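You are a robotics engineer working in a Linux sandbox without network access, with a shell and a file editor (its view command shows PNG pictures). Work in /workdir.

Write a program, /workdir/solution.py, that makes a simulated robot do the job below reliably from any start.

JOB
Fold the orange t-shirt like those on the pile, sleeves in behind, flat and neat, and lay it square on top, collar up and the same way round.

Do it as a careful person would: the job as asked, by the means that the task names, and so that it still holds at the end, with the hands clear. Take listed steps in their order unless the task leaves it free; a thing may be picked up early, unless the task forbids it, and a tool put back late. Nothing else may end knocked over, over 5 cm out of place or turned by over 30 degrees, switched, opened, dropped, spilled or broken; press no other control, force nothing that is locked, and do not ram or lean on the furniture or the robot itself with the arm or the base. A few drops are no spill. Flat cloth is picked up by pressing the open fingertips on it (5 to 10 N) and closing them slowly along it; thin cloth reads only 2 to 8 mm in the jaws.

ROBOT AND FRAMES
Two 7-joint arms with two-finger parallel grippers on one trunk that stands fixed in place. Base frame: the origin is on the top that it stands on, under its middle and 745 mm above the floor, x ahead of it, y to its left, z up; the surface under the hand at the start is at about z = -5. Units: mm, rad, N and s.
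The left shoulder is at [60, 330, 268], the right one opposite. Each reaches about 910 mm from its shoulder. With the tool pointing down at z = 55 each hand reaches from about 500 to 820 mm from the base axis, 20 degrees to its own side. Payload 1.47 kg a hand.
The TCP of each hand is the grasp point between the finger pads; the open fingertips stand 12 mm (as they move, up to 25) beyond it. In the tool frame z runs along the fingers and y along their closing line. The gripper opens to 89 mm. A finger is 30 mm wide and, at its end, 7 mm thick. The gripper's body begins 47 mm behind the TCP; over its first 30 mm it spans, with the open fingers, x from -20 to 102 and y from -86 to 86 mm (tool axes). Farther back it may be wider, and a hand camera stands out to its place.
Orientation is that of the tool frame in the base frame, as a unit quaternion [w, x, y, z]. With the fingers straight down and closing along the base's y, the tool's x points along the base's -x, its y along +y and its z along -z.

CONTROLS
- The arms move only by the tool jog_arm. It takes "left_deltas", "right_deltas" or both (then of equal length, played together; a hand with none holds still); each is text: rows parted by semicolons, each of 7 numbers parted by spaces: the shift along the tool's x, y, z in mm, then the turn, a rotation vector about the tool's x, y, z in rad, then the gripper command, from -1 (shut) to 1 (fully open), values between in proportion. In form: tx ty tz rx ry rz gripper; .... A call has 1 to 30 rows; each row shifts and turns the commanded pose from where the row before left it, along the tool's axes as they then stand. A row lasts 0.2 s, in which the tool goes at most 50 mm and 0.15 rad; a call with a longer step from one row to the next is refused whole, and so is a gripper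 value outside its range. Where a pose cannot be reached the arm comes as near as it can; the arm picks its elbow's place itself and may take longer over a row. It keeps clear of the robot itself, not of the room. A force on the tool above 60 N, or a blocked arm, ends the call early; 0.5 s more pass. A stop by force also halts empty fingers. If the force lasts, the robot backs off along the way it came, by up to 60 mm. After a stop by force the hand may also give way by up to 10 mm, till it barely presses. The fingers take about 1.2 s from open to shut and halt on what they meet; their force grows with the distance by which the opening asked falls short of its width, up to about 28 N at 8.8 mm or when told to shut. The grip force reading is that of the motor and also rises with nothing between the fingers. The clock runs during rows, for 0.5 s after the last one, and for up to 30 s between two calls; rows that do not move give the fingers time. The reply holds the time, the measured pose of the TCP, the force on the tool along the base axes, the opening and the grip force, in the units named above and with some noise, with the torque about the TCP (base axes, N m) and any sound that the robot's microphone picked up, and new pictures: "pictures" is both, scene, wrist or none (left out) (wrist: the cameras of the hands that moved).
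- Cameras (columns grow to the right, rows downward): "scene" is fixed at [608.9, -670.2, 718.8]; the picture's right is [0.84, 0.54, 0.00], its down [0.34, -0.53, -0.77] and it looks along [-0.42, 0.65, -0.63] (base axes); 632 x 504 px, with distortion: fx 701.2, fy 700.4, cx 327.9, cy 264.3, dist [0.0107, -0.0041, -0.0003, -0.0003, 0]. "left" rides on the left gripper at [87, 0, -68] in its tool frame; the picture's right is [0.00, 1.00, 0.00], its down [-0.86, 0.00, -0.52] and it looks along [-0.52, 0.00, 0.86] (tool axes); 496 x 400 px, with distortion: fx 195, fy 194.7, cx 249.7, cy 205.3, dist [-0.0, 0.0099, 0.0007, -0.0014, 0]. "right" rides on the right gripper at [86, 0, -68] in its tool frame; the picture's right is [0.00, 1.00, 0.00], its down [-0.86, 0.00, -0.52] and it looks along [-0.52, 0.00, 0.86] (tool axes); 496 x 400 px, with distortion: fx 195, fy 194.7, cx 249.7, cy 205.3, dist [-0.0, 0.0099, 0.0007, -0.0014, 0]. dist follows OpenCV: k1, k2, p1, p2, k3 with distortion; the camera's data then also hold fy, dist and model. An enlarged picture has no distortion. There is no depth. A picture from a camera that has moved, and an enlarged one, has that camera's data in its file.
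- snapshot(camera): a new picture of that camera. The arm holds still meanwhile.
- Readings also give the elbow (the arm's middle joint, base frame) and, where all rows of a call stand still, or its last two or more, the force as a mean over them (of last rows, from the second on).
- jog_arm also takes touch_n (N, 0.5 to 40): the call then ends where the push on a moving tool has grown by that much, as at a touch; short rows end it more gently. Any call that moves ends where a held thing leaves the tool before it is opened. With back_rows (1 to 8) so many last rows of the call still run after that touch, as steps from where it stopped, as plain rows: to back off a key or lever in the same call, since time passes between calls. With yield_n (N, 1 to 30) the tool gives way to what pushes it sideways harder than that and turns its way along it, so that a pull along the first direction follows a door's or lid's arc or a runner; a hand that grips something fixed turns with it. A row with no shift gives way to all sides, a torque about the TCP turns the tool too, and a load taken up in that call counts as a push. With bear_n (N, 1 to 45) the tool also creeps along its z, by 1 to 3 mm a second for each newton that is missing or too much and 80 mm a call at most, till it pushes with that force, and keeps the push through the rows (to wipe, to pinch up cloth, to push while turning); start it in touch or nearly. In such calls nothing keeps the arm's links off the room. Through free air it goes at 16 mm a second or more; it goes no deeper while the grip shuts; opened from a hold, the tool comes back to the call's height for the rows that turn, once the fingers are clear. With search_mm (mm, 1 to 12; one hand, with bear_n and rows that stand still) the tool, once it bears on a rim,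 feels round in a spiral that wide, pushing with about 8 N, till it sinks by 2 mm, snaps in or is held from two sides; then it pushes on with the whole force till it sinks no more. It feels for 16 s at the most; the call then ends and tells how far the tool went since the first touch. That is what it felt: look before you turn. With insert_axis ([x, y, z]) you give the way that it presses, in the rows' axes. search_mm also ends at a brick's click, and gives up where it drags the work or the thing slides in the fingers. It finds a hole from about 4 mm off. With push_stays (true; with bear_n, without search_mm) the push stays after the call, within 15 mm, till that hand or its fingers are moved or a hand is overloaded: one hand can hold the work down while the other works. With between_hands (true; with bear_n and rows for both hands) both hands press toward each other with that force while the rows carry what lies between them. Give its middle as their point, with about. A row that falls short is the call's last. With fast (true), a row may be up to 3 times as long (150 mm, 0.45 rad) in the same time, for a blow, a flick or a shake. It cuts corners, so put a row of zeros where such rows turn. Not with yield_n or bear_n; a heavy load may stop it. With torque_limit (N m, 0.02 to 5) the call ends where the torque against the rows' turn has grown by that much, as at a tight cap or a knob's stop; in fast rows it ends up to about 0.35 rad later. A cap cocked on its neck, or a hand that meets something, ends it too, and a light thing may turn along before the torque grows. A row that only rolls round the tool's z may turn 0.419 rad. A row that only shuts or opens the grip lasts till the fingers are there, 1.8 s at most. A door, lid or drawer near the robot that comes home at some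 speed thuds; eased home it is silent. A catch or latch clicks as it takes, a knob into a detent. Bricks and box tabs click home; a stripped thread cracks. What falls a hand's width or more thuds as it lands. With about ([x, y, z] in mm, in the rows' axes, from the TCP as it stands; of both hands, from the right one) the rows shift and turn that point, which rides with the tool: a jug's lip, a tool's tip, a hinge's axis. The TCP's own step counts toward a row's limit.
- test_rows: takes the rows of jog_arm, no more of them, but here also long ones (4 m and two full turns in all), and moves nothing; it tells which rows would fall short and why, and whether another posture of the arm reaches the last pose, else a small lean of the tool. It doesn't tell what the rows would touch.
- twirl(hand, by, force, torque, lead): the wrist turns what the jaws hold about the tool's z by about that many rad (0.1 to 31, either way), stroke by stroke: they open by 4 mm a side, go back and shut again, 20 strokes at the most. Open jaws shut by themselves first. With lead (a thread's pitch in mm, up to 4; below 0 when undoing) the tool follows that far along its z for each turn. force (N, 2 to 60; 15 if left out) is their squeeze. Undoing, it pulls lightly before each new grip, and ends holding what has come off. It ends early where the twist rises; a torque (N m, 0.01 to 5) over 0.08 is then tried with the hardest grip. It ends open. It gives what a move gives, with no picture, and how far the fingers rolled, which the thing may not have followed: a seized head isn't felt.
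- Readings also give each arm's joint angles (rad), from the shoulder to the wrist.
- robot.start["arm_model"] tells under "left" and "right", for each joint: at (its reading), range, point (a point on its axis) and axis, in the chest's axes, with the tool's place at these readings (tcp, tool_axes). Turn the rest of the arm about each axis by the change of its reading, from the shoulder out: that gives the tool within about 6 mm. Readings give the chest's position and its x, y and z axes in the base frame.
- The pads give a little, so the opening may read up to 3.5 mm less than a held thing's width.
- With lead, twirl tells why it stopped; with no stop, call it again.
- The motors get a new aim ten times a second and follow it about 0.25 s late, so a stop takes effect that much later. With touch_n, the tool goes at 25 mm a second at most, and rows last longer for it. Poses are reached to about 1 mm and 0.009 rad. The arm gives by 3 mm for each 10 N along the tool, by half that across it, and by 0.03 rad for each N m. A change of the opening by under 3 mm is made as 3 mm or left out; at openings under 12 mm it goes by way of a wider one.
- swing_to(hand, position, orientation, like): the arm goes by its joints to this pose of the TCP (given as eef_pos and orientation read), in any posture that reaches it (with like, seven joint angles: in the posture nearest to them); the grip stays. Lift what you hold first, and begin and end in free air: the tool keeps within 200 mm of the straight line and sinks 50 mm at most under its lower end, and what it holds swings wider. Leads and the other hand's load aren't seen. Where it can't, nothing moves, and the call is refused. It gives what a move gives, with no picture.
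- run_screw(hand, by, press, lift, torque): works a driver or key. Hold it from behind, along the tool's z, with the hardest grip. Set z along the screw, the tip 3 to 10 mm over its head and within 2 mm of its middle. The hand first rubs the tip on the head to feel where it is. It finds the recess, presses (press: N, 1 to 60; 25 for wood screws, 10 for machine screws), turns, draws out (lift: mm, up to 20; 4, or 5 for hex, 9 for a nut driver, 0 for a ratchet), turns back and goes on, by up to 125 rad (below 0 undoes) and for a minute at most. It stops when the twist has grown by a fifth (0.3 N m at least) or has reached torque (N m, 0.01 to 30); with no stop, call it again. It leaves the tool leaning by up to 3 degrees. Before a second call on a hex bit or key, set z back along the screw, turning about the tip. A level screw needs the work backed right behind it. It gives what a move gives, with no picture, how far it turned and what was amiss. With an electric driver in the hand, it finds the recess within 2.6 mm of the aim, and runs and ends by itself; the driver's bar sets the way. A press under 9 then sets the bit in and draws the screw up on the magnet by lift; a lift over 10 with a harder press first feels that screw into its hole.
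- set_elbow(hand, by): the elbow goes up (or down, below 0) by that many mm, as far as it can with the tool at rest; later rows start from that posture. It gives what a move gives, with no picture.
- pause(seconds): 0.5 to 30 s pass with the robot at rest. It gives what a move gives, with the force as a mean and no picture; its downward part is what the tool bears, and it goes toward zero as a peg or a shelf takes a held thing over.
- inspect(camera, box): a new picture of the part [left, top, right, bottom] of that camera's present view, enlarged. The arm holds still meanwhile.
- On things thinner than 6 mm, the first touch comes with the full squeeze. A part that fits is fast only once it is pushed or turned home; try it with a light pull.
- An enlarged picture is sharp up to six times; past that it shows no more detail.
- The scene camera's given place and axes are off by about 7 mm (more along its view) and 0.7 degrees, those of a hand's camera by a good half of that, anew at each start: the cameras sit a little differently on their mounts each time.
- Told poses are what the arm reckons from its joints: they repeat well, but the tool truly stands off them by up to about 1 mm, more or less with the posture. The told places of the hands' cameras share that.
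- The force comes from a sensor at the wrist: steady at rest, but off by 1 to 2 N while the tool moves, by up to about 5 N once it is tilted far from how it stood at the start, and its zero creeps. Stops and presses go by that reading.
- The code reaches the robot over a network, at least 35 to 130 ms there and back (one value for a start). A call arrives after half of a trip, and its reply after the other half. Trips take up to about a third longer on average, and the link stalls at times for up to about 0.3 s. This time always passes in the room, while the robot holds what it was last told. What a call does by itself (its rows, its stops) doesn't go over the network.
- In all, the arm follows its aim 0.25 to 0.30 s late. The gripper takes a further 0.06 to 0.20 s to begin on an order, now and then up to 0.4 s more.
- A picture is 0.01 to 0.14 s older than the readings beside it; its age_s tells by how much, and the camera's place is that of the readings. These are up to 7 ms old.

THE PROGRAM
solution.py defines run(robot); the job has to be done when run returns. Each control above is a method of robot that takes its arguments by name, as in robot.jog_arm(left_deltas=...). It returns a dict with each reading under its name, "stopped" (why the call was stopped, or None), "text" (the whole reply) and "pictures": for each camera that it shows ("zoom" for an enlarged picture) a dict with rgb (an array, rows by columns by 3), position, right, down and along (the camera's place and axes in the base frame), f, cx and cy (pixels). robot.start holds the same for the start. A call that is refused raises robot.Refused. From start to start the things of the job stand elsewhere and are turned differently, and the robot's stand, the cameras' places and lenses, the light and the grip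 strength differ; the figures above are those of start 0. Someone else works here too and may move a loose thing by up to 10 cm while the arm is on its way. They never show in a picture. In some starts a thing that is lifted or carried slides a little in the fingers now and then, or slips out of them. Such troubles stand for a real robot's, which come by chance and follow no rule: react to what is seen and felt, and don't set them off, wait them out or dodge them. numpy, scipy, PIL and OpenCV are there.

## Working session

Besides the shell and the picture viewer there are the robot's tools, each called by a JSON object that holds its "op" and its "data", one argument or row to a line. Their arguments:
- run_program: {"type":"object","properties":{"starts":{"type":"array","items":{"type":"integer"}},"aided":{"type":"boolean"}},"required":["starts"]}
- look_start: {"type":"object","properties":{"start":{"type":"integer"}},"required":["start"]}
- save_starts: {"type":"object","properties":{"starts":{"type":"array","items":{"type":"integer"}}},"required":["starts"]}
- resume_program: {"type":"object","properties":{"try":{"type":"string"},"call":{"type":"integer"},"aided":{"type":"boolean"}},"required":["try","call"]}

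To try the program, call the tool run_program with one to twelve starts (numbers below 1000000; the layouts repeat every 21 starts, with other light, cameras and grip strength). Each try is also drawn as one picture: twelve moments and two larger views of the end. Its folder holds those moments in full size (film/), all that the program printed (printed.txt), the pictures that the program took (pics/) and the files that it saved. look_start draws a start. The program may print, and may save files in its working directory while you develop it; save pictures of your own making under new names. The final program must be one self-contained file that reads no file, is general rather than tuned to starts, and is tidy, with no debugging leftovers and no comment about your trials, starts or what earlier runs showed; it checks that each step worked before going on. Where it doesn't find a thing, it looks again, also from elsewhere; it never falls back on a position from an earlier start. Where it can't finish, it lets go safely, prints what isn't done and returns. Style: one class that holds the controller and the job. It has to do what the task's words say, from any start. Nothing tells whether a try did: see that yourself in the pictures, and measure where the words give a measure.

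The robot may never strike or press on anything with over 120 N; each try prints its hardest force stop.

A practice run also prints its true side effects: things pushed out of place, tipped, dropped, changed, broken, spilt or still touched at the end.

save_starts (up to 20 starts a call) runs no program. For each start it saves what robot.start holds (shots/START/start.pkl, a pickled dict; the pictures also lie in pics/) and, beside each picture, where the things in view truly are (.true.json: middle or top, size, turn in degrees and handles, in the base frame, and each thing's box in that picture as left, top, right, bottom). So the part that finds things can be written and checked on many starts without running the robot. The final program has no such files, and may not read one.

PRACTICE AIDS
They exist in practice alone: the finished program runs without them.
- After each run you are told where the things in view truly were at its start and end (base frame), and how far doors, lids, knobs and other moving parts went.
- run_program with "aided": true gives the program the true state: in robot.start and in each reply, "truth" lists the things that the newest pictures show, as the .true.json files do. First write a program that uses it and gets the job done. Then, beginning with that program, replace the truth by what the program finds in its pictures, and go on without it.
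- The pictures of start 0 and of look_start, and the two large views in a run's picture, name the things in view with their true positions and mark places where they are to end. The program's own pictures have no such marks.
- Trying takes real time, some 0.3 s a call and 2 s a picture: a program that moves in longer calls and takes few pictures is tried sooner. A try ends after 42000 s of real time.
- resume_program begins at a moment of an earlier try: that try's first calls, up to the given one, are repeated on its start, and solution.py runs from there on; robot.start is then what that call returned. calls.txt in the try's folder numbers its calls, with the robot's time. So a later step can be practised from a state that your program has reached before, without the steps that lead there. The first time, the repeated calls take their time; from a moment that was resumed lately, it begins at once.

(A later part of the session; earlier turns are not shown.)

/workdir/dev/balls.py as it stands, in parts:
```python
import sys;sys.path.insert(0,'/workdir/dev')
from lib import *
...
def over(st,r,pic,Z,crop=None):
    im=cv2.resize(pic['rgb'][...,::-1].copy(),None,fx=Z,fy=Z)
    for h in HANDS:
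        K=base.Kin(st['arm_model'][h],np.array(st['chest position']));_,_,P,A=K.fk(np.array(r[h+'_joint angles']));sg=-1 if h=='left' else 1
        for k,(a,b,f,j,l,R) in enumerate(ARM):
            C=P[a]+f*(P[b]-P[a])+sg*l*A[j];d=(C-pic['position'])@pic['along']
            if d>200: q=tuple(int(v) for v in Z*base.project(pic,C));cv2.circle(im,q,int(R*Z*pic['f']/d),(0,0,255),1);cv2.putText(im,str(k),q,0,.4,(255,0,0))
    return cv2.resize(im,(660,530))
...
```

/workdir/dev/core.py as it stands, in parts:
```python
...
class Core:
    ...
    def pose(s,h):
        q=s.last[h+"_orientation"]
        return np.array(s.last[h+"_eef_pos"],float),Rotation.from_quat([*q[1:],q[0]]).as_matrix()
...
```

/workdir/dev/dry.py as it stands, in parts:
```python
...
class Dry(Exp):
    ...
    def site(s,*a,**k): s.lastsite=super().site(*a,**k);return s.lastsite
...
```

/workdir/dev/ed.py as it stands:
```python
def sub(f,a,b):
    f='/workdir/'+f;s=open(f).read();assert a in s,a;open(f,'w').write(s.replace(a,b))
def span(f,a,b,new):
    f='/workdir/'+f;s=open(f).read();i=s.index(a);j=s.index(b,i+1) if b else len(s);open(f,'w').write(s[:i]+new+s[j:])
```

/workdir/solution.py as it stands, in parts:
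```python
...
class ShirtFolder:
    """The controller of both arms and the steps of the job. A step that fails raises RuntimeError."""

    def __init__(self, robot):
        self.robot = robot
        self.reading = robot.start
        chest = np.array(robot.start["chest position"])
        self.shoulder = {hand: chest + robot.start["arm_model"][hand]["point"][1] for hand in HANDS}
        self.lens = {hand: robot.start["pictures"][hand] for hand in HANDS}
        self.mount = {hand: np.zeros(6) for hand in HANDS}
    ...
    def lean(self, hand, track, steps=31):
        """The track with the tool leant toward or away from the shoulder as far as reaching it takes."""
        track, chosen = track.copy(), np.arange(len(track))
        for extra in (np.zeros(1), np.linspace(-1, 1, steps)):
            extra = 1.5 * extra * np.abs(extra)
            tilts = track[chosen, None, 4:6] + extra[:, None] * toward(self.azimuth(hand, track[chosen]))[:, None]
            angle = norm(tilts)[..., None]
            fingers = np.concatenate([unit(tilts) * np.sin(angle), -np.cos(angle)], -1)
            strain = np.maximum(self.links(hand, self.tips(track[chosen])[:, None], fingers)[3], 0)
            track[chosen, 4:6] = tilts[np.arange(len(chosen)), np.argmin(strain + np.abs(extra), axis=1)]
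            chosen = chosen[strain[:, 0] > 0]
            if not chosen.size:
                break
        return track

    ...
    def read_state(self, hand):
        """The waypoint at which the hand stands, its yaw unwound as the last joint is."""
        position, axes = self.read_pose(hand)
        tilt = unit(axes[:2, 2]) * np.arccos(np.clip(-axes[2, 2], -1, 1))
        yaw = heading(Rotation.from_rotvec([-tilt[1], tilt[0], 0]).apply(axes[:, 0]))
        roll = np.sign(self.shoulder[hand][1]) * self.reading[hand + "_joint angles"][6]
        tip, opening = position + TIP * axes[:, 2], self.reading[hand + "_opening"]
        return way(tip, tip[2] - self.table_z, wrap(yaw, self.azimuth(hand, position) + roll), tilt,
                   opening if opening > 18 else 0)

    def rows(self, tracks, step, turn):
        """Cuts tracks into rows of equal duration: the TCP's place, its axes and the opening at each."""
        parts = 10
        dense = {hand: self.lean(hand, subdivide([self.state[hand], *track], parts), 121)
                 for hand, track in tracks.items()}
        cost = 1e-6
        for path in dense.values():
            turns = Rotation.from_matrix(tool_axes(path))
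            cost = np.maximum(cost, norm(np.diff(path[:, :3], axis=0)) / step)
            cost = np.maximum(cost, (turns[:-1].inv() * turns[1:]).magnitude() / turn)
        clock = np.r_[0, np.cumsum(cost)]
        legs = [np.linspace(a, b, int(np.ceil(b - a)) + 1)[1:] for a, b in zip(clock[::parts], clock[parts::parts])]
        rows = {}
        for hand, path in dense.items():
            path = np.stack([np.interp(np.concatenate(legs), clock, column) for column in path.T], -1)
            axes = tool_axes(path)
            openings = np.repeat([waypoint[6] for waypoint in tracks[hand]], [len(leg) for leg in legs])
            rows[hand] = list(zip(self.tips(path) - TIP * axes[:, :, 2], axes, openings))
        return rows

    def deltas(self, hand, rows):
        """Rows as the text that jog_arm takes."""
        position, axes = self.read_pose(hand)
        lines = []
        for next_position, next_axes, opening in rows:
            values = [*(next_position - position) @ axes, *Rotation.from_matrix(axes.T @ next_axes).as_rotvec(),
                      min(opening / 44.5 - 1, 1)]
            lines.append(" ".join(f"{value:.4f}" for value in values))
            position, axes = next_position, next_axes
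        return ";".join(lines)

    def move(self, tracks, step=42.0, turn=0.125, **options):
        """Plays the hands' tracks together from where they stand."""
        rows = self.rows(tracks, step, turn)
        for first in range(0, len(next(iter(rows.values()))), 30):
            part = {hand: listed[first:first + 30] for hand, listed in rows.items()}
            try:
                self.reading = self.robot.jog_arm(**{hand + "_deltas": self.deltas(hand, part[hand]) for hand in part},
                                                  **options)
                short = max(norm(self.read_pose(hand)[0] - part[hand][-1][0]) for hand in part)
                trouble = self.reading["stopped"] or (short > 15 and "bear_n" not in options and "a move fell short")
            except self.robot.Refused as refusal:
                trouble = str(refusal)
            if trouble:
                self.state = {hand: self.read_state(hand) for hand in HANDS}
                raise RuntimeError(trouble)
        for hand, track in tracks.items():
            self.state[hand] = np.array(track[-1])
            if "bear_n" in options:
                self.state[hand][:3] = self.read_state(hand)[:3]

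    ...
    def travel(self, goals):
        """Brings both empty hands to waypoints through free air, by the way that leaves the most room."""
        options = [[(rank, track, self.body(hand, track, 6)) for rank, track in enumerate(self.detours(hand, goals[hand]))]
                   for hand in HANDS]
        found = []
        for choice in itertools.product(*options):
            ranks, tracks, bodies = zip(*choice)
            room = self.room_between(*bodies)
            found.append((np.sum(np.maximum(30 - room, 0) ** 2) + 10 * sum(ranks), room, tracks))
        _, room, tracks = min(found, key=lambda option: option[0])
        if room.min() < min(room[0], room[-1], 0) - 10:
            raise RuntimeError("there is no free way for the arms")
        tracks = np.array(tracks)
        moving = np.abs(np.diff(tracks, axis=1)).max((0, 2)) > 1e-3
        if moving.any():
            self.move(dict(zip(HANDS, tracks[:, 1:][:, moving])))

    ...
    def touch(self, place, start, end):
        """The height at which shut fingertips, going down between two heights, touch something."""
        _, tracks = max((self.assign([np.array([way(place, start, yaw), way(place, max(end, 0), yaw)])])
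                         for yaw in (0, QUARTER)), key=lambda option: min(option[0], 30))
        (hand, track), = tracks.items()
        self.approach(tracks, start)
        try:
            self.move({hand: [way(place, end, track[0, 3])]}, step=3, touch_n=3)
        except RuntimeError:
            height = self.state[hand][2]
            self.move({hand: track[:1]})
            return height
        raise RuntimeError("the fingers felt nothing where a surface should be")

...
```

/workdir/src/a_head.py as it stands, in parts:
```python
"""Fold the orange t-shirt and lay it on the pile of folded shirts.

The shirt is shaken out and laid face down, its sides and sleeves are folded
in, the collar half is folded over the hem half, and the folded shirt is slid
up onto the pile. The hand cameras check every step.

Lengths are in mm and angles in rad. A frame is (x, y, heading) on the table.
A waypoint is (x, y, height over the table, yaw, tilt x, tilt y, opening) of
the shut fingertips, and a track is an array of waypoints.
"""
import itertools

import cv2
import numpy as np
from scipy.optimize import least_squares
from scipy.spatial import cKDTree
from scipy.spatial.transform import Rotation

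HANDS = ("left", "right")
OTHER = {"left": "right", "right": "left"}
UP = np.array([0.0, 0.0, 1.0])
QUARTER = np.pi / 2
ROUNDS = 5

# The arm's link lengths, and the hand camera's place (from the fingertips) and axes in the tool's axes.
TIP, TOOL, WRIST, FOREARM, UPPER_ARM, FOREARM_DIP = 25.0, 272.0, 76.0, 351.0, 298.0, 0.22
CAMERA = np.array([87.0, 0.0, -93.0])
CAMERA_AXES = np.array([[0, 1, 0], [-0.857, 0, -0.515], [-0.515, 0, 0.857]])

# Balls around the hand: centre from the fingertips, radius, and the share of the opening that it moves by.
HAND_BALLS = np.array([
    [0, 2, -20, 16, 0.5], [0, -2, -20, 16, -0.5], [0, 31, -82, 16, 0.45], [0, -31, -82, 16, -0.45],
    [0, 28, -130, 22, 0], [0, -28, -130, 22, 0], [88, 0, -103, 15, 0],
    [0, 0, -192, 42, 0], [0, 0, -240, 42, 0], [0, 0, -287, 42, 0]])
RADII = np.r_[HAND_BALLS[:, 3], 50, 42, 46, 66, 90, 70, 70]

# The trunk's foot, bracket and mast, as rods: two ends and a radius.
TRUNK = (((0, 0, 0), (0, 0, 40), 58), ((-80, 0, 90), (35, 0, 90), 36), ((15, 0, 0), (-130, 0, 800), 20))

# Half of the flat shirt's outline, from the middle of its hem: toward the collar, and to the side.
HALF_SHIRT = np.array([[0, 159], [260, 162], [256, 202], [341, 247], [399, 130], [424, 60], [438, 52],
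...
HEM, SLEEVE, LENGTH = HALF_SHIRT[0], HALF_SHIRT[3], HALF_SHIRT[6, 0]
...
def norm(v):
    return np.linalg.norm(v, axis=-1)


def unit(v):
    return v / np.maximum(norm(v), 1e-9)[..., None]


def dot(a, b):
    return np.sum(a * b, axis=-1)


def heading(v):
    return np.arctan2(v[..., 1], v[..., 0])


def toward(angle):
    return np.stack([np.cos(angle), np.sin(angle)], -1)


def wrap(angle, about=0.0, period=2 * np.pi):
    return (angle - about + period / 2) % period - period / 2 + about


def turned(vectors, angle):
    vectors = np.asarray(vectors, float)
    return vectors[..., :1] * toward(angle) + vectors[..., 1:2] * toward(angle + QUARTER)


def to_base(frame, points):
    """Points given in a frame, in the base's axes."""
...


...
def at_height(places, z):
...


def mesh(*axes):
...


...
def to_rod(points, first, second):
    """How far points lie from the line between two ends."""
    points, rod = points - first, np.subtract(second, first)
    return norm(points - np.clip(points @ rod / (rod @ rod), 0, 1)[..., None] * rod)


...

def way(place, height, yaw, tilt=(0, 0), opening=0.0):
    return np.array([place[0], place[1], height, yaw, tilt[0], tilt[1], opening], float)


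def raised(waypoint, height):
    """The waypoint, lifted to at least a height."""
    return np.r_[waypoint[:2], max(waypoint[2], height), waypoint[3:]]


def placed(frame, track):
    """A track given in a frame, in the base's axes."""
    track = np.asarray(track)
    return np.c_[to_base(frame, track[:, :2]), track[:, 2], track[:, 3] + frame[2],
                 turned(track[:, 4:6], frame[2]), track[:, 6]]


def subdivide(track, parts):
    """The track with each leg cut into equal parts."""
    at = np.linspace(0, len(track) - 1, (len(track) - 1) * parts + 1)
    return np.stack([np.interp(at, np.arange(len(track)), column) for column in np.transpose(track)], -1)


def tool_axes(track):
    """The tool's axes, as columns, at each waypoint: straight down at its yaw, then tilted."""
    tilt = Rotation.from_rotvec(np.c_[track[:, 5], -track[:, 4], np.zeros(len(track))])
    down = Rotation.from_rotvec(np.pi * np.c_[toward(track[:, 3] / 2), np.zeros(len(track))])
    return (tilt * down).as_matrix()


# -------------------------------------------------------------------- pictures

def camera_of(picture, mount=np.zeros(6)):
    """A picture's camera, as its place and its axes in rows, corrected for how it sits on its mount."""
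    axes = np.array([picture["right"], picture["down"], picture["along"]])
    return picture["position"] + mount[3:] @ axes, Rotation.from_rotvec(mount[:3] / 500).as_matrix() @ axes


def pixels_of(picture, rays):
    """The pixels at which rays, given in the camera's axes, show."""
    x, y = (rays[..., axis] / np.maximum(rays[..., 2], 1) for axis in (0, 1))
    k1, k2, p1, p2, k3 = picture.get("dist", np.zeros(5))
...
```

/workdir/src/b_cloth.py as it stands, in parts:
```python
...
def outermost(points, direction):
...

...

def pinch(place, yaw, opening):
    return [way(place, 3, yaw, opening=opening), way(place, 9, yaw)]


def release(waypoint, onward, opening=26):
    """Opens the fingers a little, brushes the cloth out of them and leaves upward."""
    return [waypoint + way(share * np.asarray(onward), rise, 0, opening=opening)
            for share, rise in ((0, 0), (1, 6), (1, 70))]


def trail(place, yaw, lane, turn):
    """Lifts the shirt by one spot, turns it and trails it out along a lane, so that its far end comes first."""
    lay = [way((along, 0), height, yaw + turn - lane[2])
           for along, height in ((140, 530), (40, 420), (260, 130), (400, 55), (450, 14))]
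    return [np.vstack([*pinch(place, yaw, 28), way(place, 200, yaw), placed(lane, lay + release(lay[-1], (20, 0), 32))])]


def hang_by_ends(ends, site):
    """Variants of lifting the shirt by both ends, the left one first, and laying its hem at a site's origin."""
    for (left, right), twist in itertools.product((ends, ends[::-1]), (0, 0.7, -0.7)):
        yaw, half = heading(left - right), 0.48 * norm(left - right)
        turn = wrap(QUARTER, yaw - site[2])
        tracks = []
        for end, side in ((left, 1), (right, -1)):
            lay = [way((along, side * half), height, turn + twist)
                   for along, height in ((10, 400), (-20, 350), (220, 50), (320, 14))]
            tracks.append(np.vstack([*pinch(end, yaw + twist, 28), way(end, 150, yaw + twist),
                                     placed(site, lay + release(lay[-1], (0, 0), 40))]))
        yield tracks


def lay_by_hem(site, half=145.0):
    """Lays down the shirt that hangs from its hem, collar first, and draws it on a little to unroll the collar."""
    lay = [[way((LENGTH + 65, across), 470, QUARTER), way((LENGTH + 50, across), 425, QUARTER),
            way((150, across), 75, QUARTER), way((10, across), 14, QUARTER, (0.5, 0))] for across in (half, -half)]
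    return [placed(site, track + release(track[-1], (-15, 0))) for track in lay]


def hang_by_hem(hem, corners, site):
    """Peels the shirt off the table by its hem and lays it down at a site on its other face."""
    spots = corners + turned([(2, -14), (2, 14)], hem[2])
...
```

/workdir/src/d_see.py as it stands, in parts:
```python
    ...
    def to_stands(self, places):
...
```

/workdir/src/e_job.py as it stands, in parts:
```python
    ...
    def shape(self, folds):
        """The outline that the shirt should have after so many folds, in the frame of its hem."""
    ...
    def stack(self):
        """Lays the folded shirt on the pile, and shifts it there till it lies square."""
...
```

```bash
cd /workdir && cat > /tmp/e.py <<'EOF'
import sys;sys.path.insert(0,'/workdir/dev')
from ed import *
span('src/a_head.py','"""Fold the orange','# Half of the flat','''"""Fold the orange t-shirt and lay it on the pile of folded shirts.

The shirt is shaken out and laid face down, its sides and sleeves are folded
in, the collar half is folded over the hem half, and the folded shirt is raised
by one side and drawn onto the pile. The hand cameras check every step.

Lengths are in mm and angles in rad. A frame is (x, y, heading) on the table.
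A waypoint is (x, y, height over the table, yaw, tilt x, tilt y) of the shut
fingertips, the opening, and the third joint's angle for an arm that swings
there. A track is an array of waypoints, with time along its first axis, and
a job is one or two tracks side by side. Hand 0 is the left one.
"""
import itertools

import cv2
import numpy as np
from scipy.optimize import least_squares
from scipy.sparse.csgraph import dijkstra
from scipy.spatial import cKDTree
from scipy.spatial.transform import Rotation

HANDS = (0, 1)
NAMES = ("left", "right")
SIDES = np.array([1.0, -1.0])
UP = np.array([0.0, 0.0, 1.0])
QUARTER = np.pi / 2
HOVER = 100.0
ROUNDS = 5

# From the fingertips to the TCP and to the wrist's level, and from the tool's axis to the wrist.
TIP, TOOL, WRIST = 25.0, 272.0, 76.0

# The hand camera's place (from the fingertips) and axes, in the tool's axes.
CAMERA = np.array([87.0, 0.0, -93.0])
CAMERA_AXES = np.array([[0, 1, 0], [-0.857, 0, -0.515], [-0.515, 0, 0.857]])

# Balls around the hand: centre from the fingertips, radius, and the share of the opening that it moves by.
HAND_BALLS = np.array([
    [0, 2, -20, 17, 0.5], [0, -2, -20, 17, -0.5], [0, 31, -82, 19, 0.45], [0, -31, -82, 19, -0.45],
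    [0, 22, -125, 34, 0], [0, -22, -125, 34, 0], [93, 0, -105, 21, 0], [52, 0, -130, 14, 0], [-36, 0, -110, 25, 0],
    [0, 0, -185, 45, 0], [0, 0, -235, 44, 0], [0, 0, -285, 44, 0]])

# Balls around the arm: a joint, the joint along whose axis it lies off that, how far, how far inward, and the radius.
ARM_BALLS = np.array([
    [5, 4, 0, 15, 45], [5, 4, 0, -35, 45], [5, 4, -85, -30, 46], [5, 4, -150, 0, 46], [5, 4, -220, -15, 52],
    [3, 4, 70, -80, 52], [3, 4, 0, -85, 50], [3, 4, 0, -10, 52], [1, 2, 250, 0, 50], [1, 2, 160, 10, 54],
    [1, 2, 90, 80, 54], [1, 2, 0, 85, 54]])
RADII = np.r_[HAND_BALLS[:, 3], ARM_BALLS[:, 4]]

# The trunk's foot, bracket and mast, as rods: two ends and a radius.
TRUNK = (((0, 0, 0), (0, 0, 40), 54), ((-80, 0, 90), (30, 0, 90), 32), ((15, 0, 0), (-130, 0, 800), 18))

''')
sub('src/a_head.py','''    return np.linalg.norm(v, axis=-1)''','''    return np.sqrt(dot(v, v))''')
sub('src/a_head.py','''    return np.sum(a * b, axis=-1)''','''    return np.einsum("...i,...i", a, b)''')
sub('src/a_head.py','''np.clip(points @ rod / (rod @ rod), 0, 1)''','''np.clip(dot(points, rod) / dot(rod, rod), 0, 1)''')
span('src/a_head.py','def way(','# -------------------------------------------------------------------- pictures','''def way(place, height, yaw, tilt=(0, 0), opening=0.0):
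    return np.array([place[0], place[1], height, yaw, tilt[0], tilt[1], opening, 0], float)


def raised(waypoints, height):
    """The waypoints, lifted to at least a height."""
    return np.maximum(waypoints, np.where(np.arange(8) == 2, height, -np.inf))


def opened(waypoints, opening):
    return np.where(np.arange(8) == 6, opening, waypoints)


def placed(frame, track):
    """A track given in a frame, in the base's axes."""
    track = np.array(track)
    track[..., :2], track[..., 4:6] = to_base(frame, track[..., :2]), turned(track[..., 4:6], frame[2])
    track[..., 3] += frame[2]
    return track


def subdivide(track, parts):
    """The track with its legs cut into so many equal parts."""
    parts = np.broadcast_to(parts, len(track) - 1)
    return np.concatenate([*(np.linspace(*leg, endpoint=False) for leg in zip(track, track[1:], parts)), track[-1:]])


def rotations(vectors):
    return Rotation.from_rotvec(vectors.reshape(-1, 3)).as_matrix().reshape(*vectors.shape, 3)


def tool_axes(track):
    """The tool's axes, as columns, at each waypoint: straight down at its yaw, then tilted."""
    return (rotations(at_height(turned(track[..., 4:6], -QUARTER), 0.0))
            @ rotations(at_height(np.pi * toward(track[..., 3] / 2), 0.0)))


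def room_between(first, second):
    """The room between two arms, given as the centres of their balls."""
    squares = dot(first, first)[..., None] + dot(second, second)[..., None, :] - 2 * first @ second.swapaxes(-1, -2)
    return (np.sqrt(np.abs(squares)) - (RADII[:, None] + RADII)).min((-1, -2))


def cramp(room):
    """What it costs in a plan to have only so much room."""
    return np.maximum(25 - room, 0) ** 2 / 25


''')
span('src/b_cloth.py','def pinch(',None,'''def pinch(place, yaw, opening):
    return [way(place, HOVER, yaw, opening=opening), way(place, 3, yaw, opening=opening), way(place, 9, yaw)]


def release(waypoint, onward, opening=26):
    """Opens the fingers a little, brushes the cloth out of them and leaves upward."""
    return [waypoint + way(share * np.asarray(onward), rise, 0, opening=opening)
            for share, rise in ((0, 0), (1, 6), (1, 40), (0, HOVER))]


def carry(first, second):
    """Joins two jobs so that the hands keep their distance while they turn from the one to the other."""
    ways = np.linspace(first[-1], second[0], 6)
    spread = first[-1, :, :2] - first[-1, :, :2].mean(0)
    ways[..., :2] = ways[..., :2].mean(1, keepdims=True) + turned(spread, ways[..., 3] - ways[0, :, 3])
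    return np.concatenate([first, ways[1:-1], second])


def trail(place, inward, lane):
    """Lifts the shirt by one spot, turns it and trails it out along a lane, so that its far end comes first."""
    yaw = inward + wrap(lane[2] - inward - 1.7) - lane[2]
    lay = [way((along, 0), height, yaw) for along, height in ((140, 530), (40, 420), (260, 130), (400, 55), (450, 14))]
    return np.vstack([*pinch(place, inward, 28), way(place, 200, inward),
                      placed(lane, lay + release(lay[-1], (20, 0), 32))])[:, None]


def hang_by_ends(ends, site):
    """Lifts the shirt by both ends, the left one first, and lays it down with its hem at a site's origin."""
    yaw, half = heading(ends[0] - ends[1]), 0.48 * norm(ends[0] - ends[1])
    lift = [pinch(end, yaw, 28) + [way(end + 0.04 * (ends.mean(0) - end), 250, yaw)] for end in ends]
    lay = [[way((along, across), height, wrap(QUARTER, yaw - site[2]))
            for along, height in ((10, 400), (-20, 350), (220, 50), (310, 14))] for across in (half, -half)]
    lay = [track + release(track[-1], (0, 0), 40) for track in lay]
    return carry(np.stack(lift, 1), placed(site, np.stack(lay, 1)))


def lay_by_hem(site, half=145.0):
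    """Shakes the shirt that hangs from its hem, lays it down collar first and draws it on to unroll the collar."""
    lay = [[way((LENGTH + 65, across), 530, QUARTER), way((LENGTH + 50, across), 425, QUARTER),
            way((150, across), 75, QUARTER), way((10, across), 14, QUARTER, (0.5, 0))] for across in (half, -half)]
    return placed(site, np.stack([track + release(track[-1], (-15, 0)) for track in lay], 1))


def hang_by_hem(hem, corners, site, flip):
    """Peels the shirt off the table by its hem and lays it down at a site, if asked on its other face."""
    spots, yaw = corners + turned([(2, -14), (2, 14)], hem[2]), hem[2] + QUARTER
    lift = [pinch(spot, yaw, 30) + [way(spot + 150 * toward(hem[2]), 465, yaw)] for spot in spots]
    lay = lay_by_hem(site, norm(spots[0] - spots[1]) / 2 - 1)
    lay[..., 3] = yaw + wrap(site[2] - hem[2] + flip * np.pi)
    return carry(np.stack(lift, 1), lay[:, ::-1] if flip else lay)


def fold_over(place, end, yaw, opening, height, tilt):
    """Takes the cloth's edge at a place and carries it over in an arch."""
    onward, span = unit(end - place), norm(end - place)
    arch = [way(place + (end - place) * (1 - np.cos(np.pi * share)) / 2,
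                8 + (height - 8) * share + 0.36 * span * np.sin(np.pi * share), yaw, -tilt * share * onward)
            for share in np.arange(1, 7) / 6]
    return np.array(pinch(place, yaw, opening) + arch + release(arch[-1], 22 * onward, 24))


def fold_side(outline, crease):
    """Folds a side in by its hem corner and its sleeve, in the shirt's frame."""
    side = np.sign(crease)
    spots = [outermost(outline, (-1, side)) + (14, -2 * side), outermost(outline, (0.3, side)) + (-4, -5 * side)]
    return np.stack([fold_over(spot, spot * (1, -1) + (0, 2 * crease + 5 * side), 0, 30, 14, 0.55) for spot in spots], 1)


def fold_down(outline):
    """Folds the collar half over the hem half by the shoulders, in the shirt's frame."""
    chest, tracks = outline[np.abs(outline[:, 0] - 360) < 20, 1], []
    for across, splay in ((chest.max() - 17, -0.12), (chest.min() + 17, 0.12)):
        spot = np.array([outline[np.abs(outline[:, 1] - across) < 3, 0].max() - 12, across])
        tracks.append(fold_over(spot, np.array([20, across]), QUARTER, 50, 22, 0.4) + way((0, 0), 0, 0, (0, splay)))
    return np.stack(tracks, 1)


def scoop(side, half):
    """Slips one finger under a side of the folded shirt as the other comes down on it, in that shirt's frame."""
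    track = [way((10, side * (half - inward)), height, 0, (0, -0.42 * side), opening)
             for inward, height, opening in ((17, HOVER, 56), (17, 10.6, 56), (25, 9.3, 38), (33, 6.5, 20), (33, 6.5, 0))]
    return subdivide(np.array(track), (1, 4, 4, 1))


def hoist(side, half):
    """Raises the scooped side so far that only the other side still rests."""
    return np.array([way((10, side * (half - 24 - rise ** 2 / 190)), rise + 8, 0, (0, -0.42 * side))
                     for rise in (20, 50, 90, 125)])


''')
EOF
python3 /tmp/e.py; cat > src/c_arm.py <<'EOF'
class ShirtFolder:
    """The controller of both arms and the steps of the job. A step that fails raises RuntimeError."""

    def __init__(self, robot):
        self.robot = robot
        self.reading = robot.start
        self.random = np.random.default_rng(0)
        models = [robot.start["arm_model"][name] for name in NAMES]
        self.model_angles = np.array([model["at"] for model in models])
        self.model_range = np.array([model["range"] for model in models])
        self.model_pivots = unit(np.array([model["axis"] for model in models]))
        self.model_tool = np.array([model["tool_axes"] for model in models]).swapaxes(1, 2)
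        self.model_places = np.array([[*model["point"], model["tcp"]] for model in models]) + robot.start["chest position"]
        self.model_places[:, 7] += TIP * self.model_tool[..., 2]
        self.shoulder = self.model_places[:, 1]
        self.lens = [robot.start["pictures"][name] for name in NAMES]
        self.mount, self.white = np.zeros((2, 6)), np.zeros((2, 2))
        self.table_z, self.pile_height = -5.0, 40.0
        self.edges = self.walls = np.zeros((0, 3))
        self.pile = self.pile_half = self.pile_shape = None
        self.shirt = self.frame = self.face_up = None
        self.under_way = {}
        self.surveys = 0
        self.state = [self.read_state(hand) for hand in HANDS]

    # ---------------------------------------------------------------- the arms' geometry, for arrays of hands too

    def azimuth(self, hand, place):
        return heading(place[..., :2] - self.shoulder[hand, :2])

    def tips(self, track):
        return track[..., :3] + self.table_z * UP

    def chain(self, hand, joints):
        """At some joint angles: the places of the joints and fingertips, the joints' axes and the tool's axes."""
        turns = rotations((joints - self.model_angles[hand])[..., None] * self.model_pivots[hand])
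        for joint in range(1, 7):
            turns[..., joint, :, :] = turns[..., joint - 1, :, :] @ turns[..., joint, :, :]
        links = dot(turns, np.diff(self.model_places[hand], axis=-2)[..., None, :])
        places = self.shoulder[hand][..., None, :] + np.cumsum(np.insert(links, 0, 0, axis=-2), axis=-2)
        return places, dot(turns, self.model_pivots[hand][..., None, :]), turns[..., 6, :, :] @ self.model_tool[hand]

    def follow(self, hand, joints, tips, axes, free=np.ones((7, 1))):
        """The joint angles one step on toward a pose, by the least motion of the free joints, as the robot picks it."""
        places, pivots, tool = self.chain(hand, joints)
        miss = np.concatenate([(tips - places[..., 7, :]) / 300, np.cross(tool, axes, axis=-2).sum(-1) / 2], -1)
        effects = np.concatenate([np.cross(pivots, places[..., 7:, :] - places[..., :7, :]) / 300, pivots], -1) * free
        step = (effects @ np.linalg.solve(effects.swapaxes(-1, -2) @ effects + 1e-3 * np.eye(6), miss[..., None]))[..., 0]
        return joints + step / np.maximum(norm(step) / 0.7, 1)[..., None]

    def posture(self, hand, waypoints):
        """The joint angles with which an arm takes up waypoints, its elbow up."""
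        joints = np.zeros_like(waypoints[..., :7]) + (0, -0.2, 0, 1.9, 0, 1.3, 0)
        joints[..., 0] = -SIDES[hand] * self.azimuth(hand, waypoints) - waypoints[..., 7]
        joints[..., 2] = waypoints[..., 7]
        joints[..., 6] = SIDES[hand] * (waypoints[..., 3] - self.azimuth(hand, waypoints))
        axes = tool_axes(self.lean(hand, waypoints))
        for _ in range(6):
            joints = self.follow(hand, joints, self.tips(waypoints), axes, np.arange(7)[:, None] != 2)
        return joints

    def lean(self, hand, track):
        """The track with the tool leant toward or away from the shoulder as far as reaching it takes."""
        track, out = track.copy(), toward(self.azimuth(hand, track))
        tips = self.tips(track) - self.shoulder[hand]
        for _ in range(5):
            angle, outward = norm(track[..., 4:6]), dot(track[..., 4:6], out)
            level = norm(tips[..., :2] - TOOL * np.sinc(angle / np.pi)[..., None] * track[..., 4:6]) - WRIST * np.cos(outward)
            rise = tips[..., 2] + TOOL * np.cos(angle) - WRIST * np.sin(outward)
            nearest, farthest = (np.sqrt(np.maximum(span ** 2 - rise ** 2, 110 ** 2)) for span in (160, 628))
            track[..., 4:6] += np.clip((level - np.clip(level, nearest, farthest)) / TOOL, -0.2, 0.2)[..., None] * out
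        return track

    def body(self, hand, joints, opening):
        """The centres of the balls around an arm, and the room that it has to its limits and to fixed things."""
        places, pivots, tool = self.chain(hand, joints)
        balls = HAND_BALLS[:, :3] + np.multiply.outer(opening, HAND_BALLS[:, 4:] * (0, 1, 0))
        joint, link, along, inward, _ = ARM_BALLS.T
        off = (pivots[..., link, :] * along[:, None] + pivots[..., joint, :] * inward[:, None]) * SIDES[hand][..., None, None]
        centres = np.concatenate([places[..., 7:, :] + balls @ tool.swapaxes(-1, -2), places[..., joint, :] - off], -2)
        own, other = self.shoulder[hand][..., None, :], self.shoulder[1 - hand][..., None, :]
        heights, order = centres[..., 2] - self.table_z, np.arange(len(RADII))
        to_pile = np.hypot(np.maximum(self.to_pile(centres[..., :2]), 0), np.maximum(heights - self.pile_height, 0))
        gaps = [np.where(order > 1, np.minimum(heights, to_pile) + 12, np.inf),
                np.where(order < len(HAND_BALLS), to_rod(centres, own * (1 - UP), own) - 75, np.inf),
                *(to_rod(centres, *ends) - radius for *ends, radius in ((other * (1 - UP), other, 75), *TRUNK)),
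                *(wall[2] - centres[..., :2] @ wall[:2] - 20 for wall in self.walls)]
        to_limits = np.minimum(joints - self.model_range[hand, :, 0], self.model_range[hand, :, 1] - joints)
        return centres, np.minimum((np.min(gaps, 0) - RADII).min(-1), 200 * (to_limits.min(-1) - 0.05))

    def sweep(self, hand, track):
        """What body gives, for an arm that plays a track; a lean for the sake of reach counts as a lack of room."""
        legs = np.abs(np.diff(track, axis=0))
        sizes = np.maximum(norm(legs[..., :3]) / 50, legs[..., 3] / 0.35)
        wanted = subdivide(track, [int(size.max()) + 1 for size in sizes])
        track = self.lean(hand, wanted)
        joints = [self.posture(hand, wanted[0])]
        for tips, axes in zip(self.tips(track)[1:], tool_axes(track)[1:]):
            joints.append(self.follow(hand, joints[-1], tips, axes))
        centres, room = self.body(hand, np.array(joints), track[..., 6])
        return centres, np.minimum(room, np.minimum(45 + 2 * track[..., 2], 130) - 170 * norm((track - wanted)[..., 4:6]))

    def rooms(self, hands, jobs):
        """For many jobs: the least room of each arm and, with two, between them and around the cloth they hold."""
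        centres, rooms = self.sweep(hands, jobs)
        if hands.shape[1] == 1:
            return rooms.min(0)
        cloth = self.to_stands(np.linspace(jobs[..., 0, :2], jobs[..., 1, :2], 7)).min((0, 1)) + 25
        return np.c_[rooms.min(0), room_between(centres[:, :, 0], centres[:, :, 1]).min(0), cloth]

    def assign(self, jobs, leeway=1.0):
        """Gives each of several like jobs to the hands that have the most room for it.

        Where room is short it tries other elbow postures and, within a leeway, turns and leans of the tools.
        Returns a plan for each job: its cost, its least room and each hand's track.
        """
        count, width = len(jobs), jobs[0].shape[1]
        choices = np.tile(mesh(*[HANDS] * (width + 1)).reshape(-1, width + 1), (count, 1))
        hands, family = (choices[:, :1] + np.arange(width)) % 2, np.arange(len(choices)).reshape(count, -1)
        plain = np.repeat(np.stack(jobs, 1), family.shape[1], 1)
        roll = plain[..., 3] - self.azimuth(hands, plain)
        middle = (roll.min(0) + roll.max(0)) / 2
        turn = np.pi * (np.floor(-middle / np.pi) + choices[:, 1:])
        plain[..., 3] += turn
        tracks, changes = plain.copy(), np.zeros((len(choices), width, 5))
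        cost, room = np.full((2, len(choices)), np.inf)
        tried, trials = family.ravel(), changes.copy()
        for _ in range(4 + 8 // count):
            varied = plain[:, tried]
            varied[..., 4:6] *= 1 - np.minimum(0.5 * leeway * np.abs(trials[..., 3:4]), 1)
            varied[..., 3:6] += leeway * trials[..., :3] * (0.3, 0.12, 0.12)
            varied[..., 7] = 0.7 * trials[..., 4]
            rooms = self.rooms(hands[tried], varied)
            costs = cramp(rooms).sum(1) + (trials ** 2 @ (9, 6, 6, 8, 0.5) + 0.2 * np.abs(middle + turn)[tried]).sum(1)
            for trial, which in enumerate(tried):
                if costs[trial] < cost[which]:
                    cost[which], room[which] = costs[trial], rooms[trial].min()
                    tracks[:, which], changes[which] = varied[:, trial], trials[trial]
            leaders = np.take_along_axis(family, np.argsort(cost[family])[:, :2], 1)
            tried = leaders[cost[leaders[:, 0]] > 2].ravel()
            if not tried.size:
                break
            tried = np.repeat(tried, max(2, 40 // len(tried)))
            steps = self.random.normal(0, 0.8, changes[tried].shape) * (self.random.random(changes[tried].shape) < 0.35)
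            trials = np.clip(changes[tried] + steps, -1.8, 1.8)
        return [(cost[best], room[best], dict(zip(hands[best].tolist(), tracks[:, best].swapaxes(0, 1))))
                for best in leaders[:, 0]]

    def resting_places(self, hand):
        """Waypoints high up at which a hand may wait, the first one over where it stands."""
        state = self.state[hand]
        roll = np.clip(state[3] - self.azimuth(hand, state), -1.6, 1.6)
        return np.array([way(state, max(state[2], 420), state[3], opening=89)]
                        + [way(self.shoulder[hand, :2] + 360 * toward(angle), 420, angle + roll, opening=89)
                           for angle in SIDES[hand] * np.linspace(-0.8, 2, 8)])

    # ---------------------------------------------------------------- moving

    def read(self, hand, name):
        return np.array(self.reading[f"{NAMES[hand]}_{name}"], float)

    def read_pose(self, hand):
        return self.read(hand, "eef_pos"), Rotation.from_quat(np.roll(self.read(hand, "orientation"), -1)).as_matrix()

    def read_state(self, hand):
        """The waypoint at which the hand stands, its yaw unwound as the last joint is."""
        position, axes = self.read_pose(hand)
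        tilt = unit(axes[:2, 2]) * np.arccos(np.clip(-axes[2, 2], -1, 1))
        yaw = heading(Rotation.from_rotvec([-tilt[1], tilt[0], 0]).apply(axes[:, 0]))
        unwound = self.azimuth(hand, position) + SIDES[hand] * self.read(hand, "joint angles")[6]
        tip, opening = position + TIP * axes[:, 2], self.read(hand, "opening")
        return way(tip, tip[2] - self.table_z, wrap(yaw, unwound), tilt, opening if opening > 18 else 0)

    def rows(self, tracks, step, turn):
        """Cuts tracks into rows of equal duration: the TCP's place, its axes and the opening at each."""
        parts = 10
        dense = {hand: self.lean(hand, subdivide(np.array([self.state[hand], *track]), parts))
                 for hand, track in tracks.items()}
        cost = 1e-6
        for path in dense.values():
            turns = Rotation.from_matrix(tool_axes(path))
            cost = np.maximum(cost, norm(np.diff(path[:, :3], axis=0)) / step)
            cost = np.maximum(cost, (turns[:-1].inv() * turns[1:]).magnitude() / turn)
        clock = np.r_[0, np.cumsum(cost)]
        legs = [np.linspace(a, b, int(np.ceil(b - a)) + 1)[1:] for a, b in zip(clock[::parts], clock[parts::parts])]
        rows = {}
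        for hand, path in dense.items():
            path = np.stack([np.interp(np.concatenate(legs), clock, column) for column in path.T], -1)
            axes = tool_axes(path)
            openings = np.repeat([waypoint[6] for waypoint in tracks[hand]], [len(leg) for leg in legs])
            rows[hand] = list(zip(self.tips(path) - TIP * axes[:, :, 2], axes, openings))
        return rows

    def deltas(self, hand, rows):
        """Rows as the text that jog_arm takes."""
        position, axes = self.read_pose(hand)
        lines = []
        for next_position, next_axes, opening in rows:
            values = [*(next_position - position) @ axes, *Rotation.from_matrix(axes.T @ next_axes).as_rotvec(),
                      min(opening / 44.5 - 1, 1)]
            lines.append(" ".join(f"{value:.4f}" for value in values))
            position, axes = next_position, next_axes
        return ";".join(lines)

    def command(self, control, **arguments):
        """Calls a control that moves the robot, and notes where the hands then stand."""
        try:
            self.reading = control(**arguments)
        except self.robot.Refused as refusal:
            raise RuntimeError(str(refusal)) from refusal
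        self.state = [self.read_state(hand) for hand in HANDS]
        if self.reading["stopped"]:
            raise RuntimeError(self.reading["stopped"])

    def move(self, tracks, step=42.0, turn=0.125, **options):
        """Plays the hands' tracks together from where they stand."""
        rows = self.rows(tracks, step, turn)
        for first in range(0, len(next(iter(rows.values()))), 30):
            part = {hand: listed[first:first + 30] for hand, listed in rows.items()}
            self.command(self.robot.jog_arm, **options,
                         **{NAMES[hand] + "_deltas": self.deltas(hand, part[hand]) for hand in part})
            if "bear_n" not in options and any(norm(self.read_pose(hand)[0] - part[hand][-1][0]) > 15 for hand in part):
                raise RuntimeError("a move fell short")

    def swing(self, hand, waypoint):
        """Swings an empty hand to a waypoint. Tells whether the robot took the order."""
        axes = tool_axes(self.lean(hand, waypoint))
        try:
            self.command(self.robot.swing_to, hand=NAMES[hand], position=(self.tips(waypoint) - TIP * axes[:, 2]).tolist(),
                         orientation=np.roll(Rotation.from_matrix(axes).as_quat(), 1).tolist(),
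                         like=self.posture(hand, waypoint).tolist())
        except RuntimeError as trouble:
            if not isinstance(trouble.__cause__, self.robot.Refused):
                raise
            return False
        return True

    def swing_costs(self, hand, postures):
        """The cost of an arm's swing from each of its postures to each, with the other arm in each of its own."""
        joints = np.linspace(postures[hand][:, None], postures[hand][None], 14)
        centres, room = self.body(hand, joints, self.state[hand][6])
        waiting, _ = self.body(1 - hand, postures[1 - hand], self.state[1 - hand][6])
        tips = centres[..., 0, :]
        room = np.min([room, tips[..., 2] - self.table_z - 80, 190 - to_rod(tips, tips[0], tips[-1] + 1)], axis=0)
        room = np.minimum(room[..., None], room_between(centres[..., None, :, :], waiting))
        cost = 3 + np.abs(joints[-1] - joints[0]).max(-1)[..., None] + cramp(room - 10).mean(0)
        return np.where(room.min(0) > np.minimum(np.minimum(room[0], room[-1]) - 4, 5), cost, np.inf)

    def travel(self, goals):
        """Swings the empty hands to waypoints one at a time, by way of resting places where that leaves more room."""
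        ready = {hand: [opened(raised(state, HOVER), min(state[6], goals[hand][6]))] for hand, state in enumerate(self.state)}
        if any(norm(ready[hand][0] - self.state[hand]) > 4 for hand in HANDS):
            self.move(ready)
        stops = [np.vstack([self.state[hand], goals[hand], raised(goals[hand], 300), self.resting_places(hand)])
                 for hand in HANDS]
        postures = [np.vstack([self.read(hand, "joint angles"), self.posture(hand, stops[hand][1:])]) for hand in HANDS]
        count = len(stops[0])
        start, end, other = np.indices((count,) * 3)
        costs = np.full((count ** 2,) * 2, np.inf)
        costs[start * count + other, end * count + other] = self.swing_costs(0, postures)
        costs[other * count + start, other * count + end] = self.swing_costs(1, postures)
        away = [np.abs(posture[1] - posture[0]).max() > 0.03 for posture in postures]
        here, goal = 0, away[0] * count + away[1]
        while here != goal:
            onward = dijkstra(costs.T, indices=goal, return_predecessors=True)[1][here]
            if onward < 0:
                raise RuntimeError("there is no free way for the arms")
            hand = int(onward // count == here // count)
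            if self.swing(hand, stops[hand][divmod(onward, count)[hand]]):
                here = onward
            else:
                costs[here, onward] = np.inf
        if any(abs(goals[hand][6] - self.state[hand][6]) > 4 for hand in HANDS):
            self.move({hand: [opened(state, goals[hand][6])] for hand, state in enumerate(self.state)})

    def approach(self, tracks):
        """Brings hands to the starts of their tracks; a hand without one gets out of the way."""
        goals = {hand: track[0] for hand, track in tracks.items()}
        for hand in set(HANDS) - set(tracks):
            places = self.resting_places(hand)
            centres, room = self.sweep(hand, places[None])
            between = room_between(self.sweep(1 - hand, tracks[1 - hand])[0][:, None], centres).min(0)
            cost = cramp(room[0] - 5) + cramp(between / 3) + 0.01 * norm(places[:, :2] - self.state[hand][:2])
            goals[hand] = places[np.argmin(cost + cramp(between))]
        self.travel(goals)

    def touch(self, place, start, end):
        """The height at which shut fingertips, going down between two heights, touch something."""
        jobs = [np.array([[way(place, height, yaw)] for height in (start + 50, start, max(end, 0))]) for yaw in (0, QUARTER)]
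        tracks = min(self.assign(jobs, 0), key=lambda plan: plan[0])[2]
        (hand, track), = tracks.items()
        self.approach(tracks)
        self.move({hand: track[1:2]})
        try:
            self.move({hand: [way(place, end, track[0, 3])]}, step=3, touch_n=3)
        except RuntimeError:
            height = self.state[hand][2]
            self.move({hand: track[:1]})
            return height
        raise RuntimeError("the fingers felt nothing where a surface should be")

EOF
```

```text
(no output)
```

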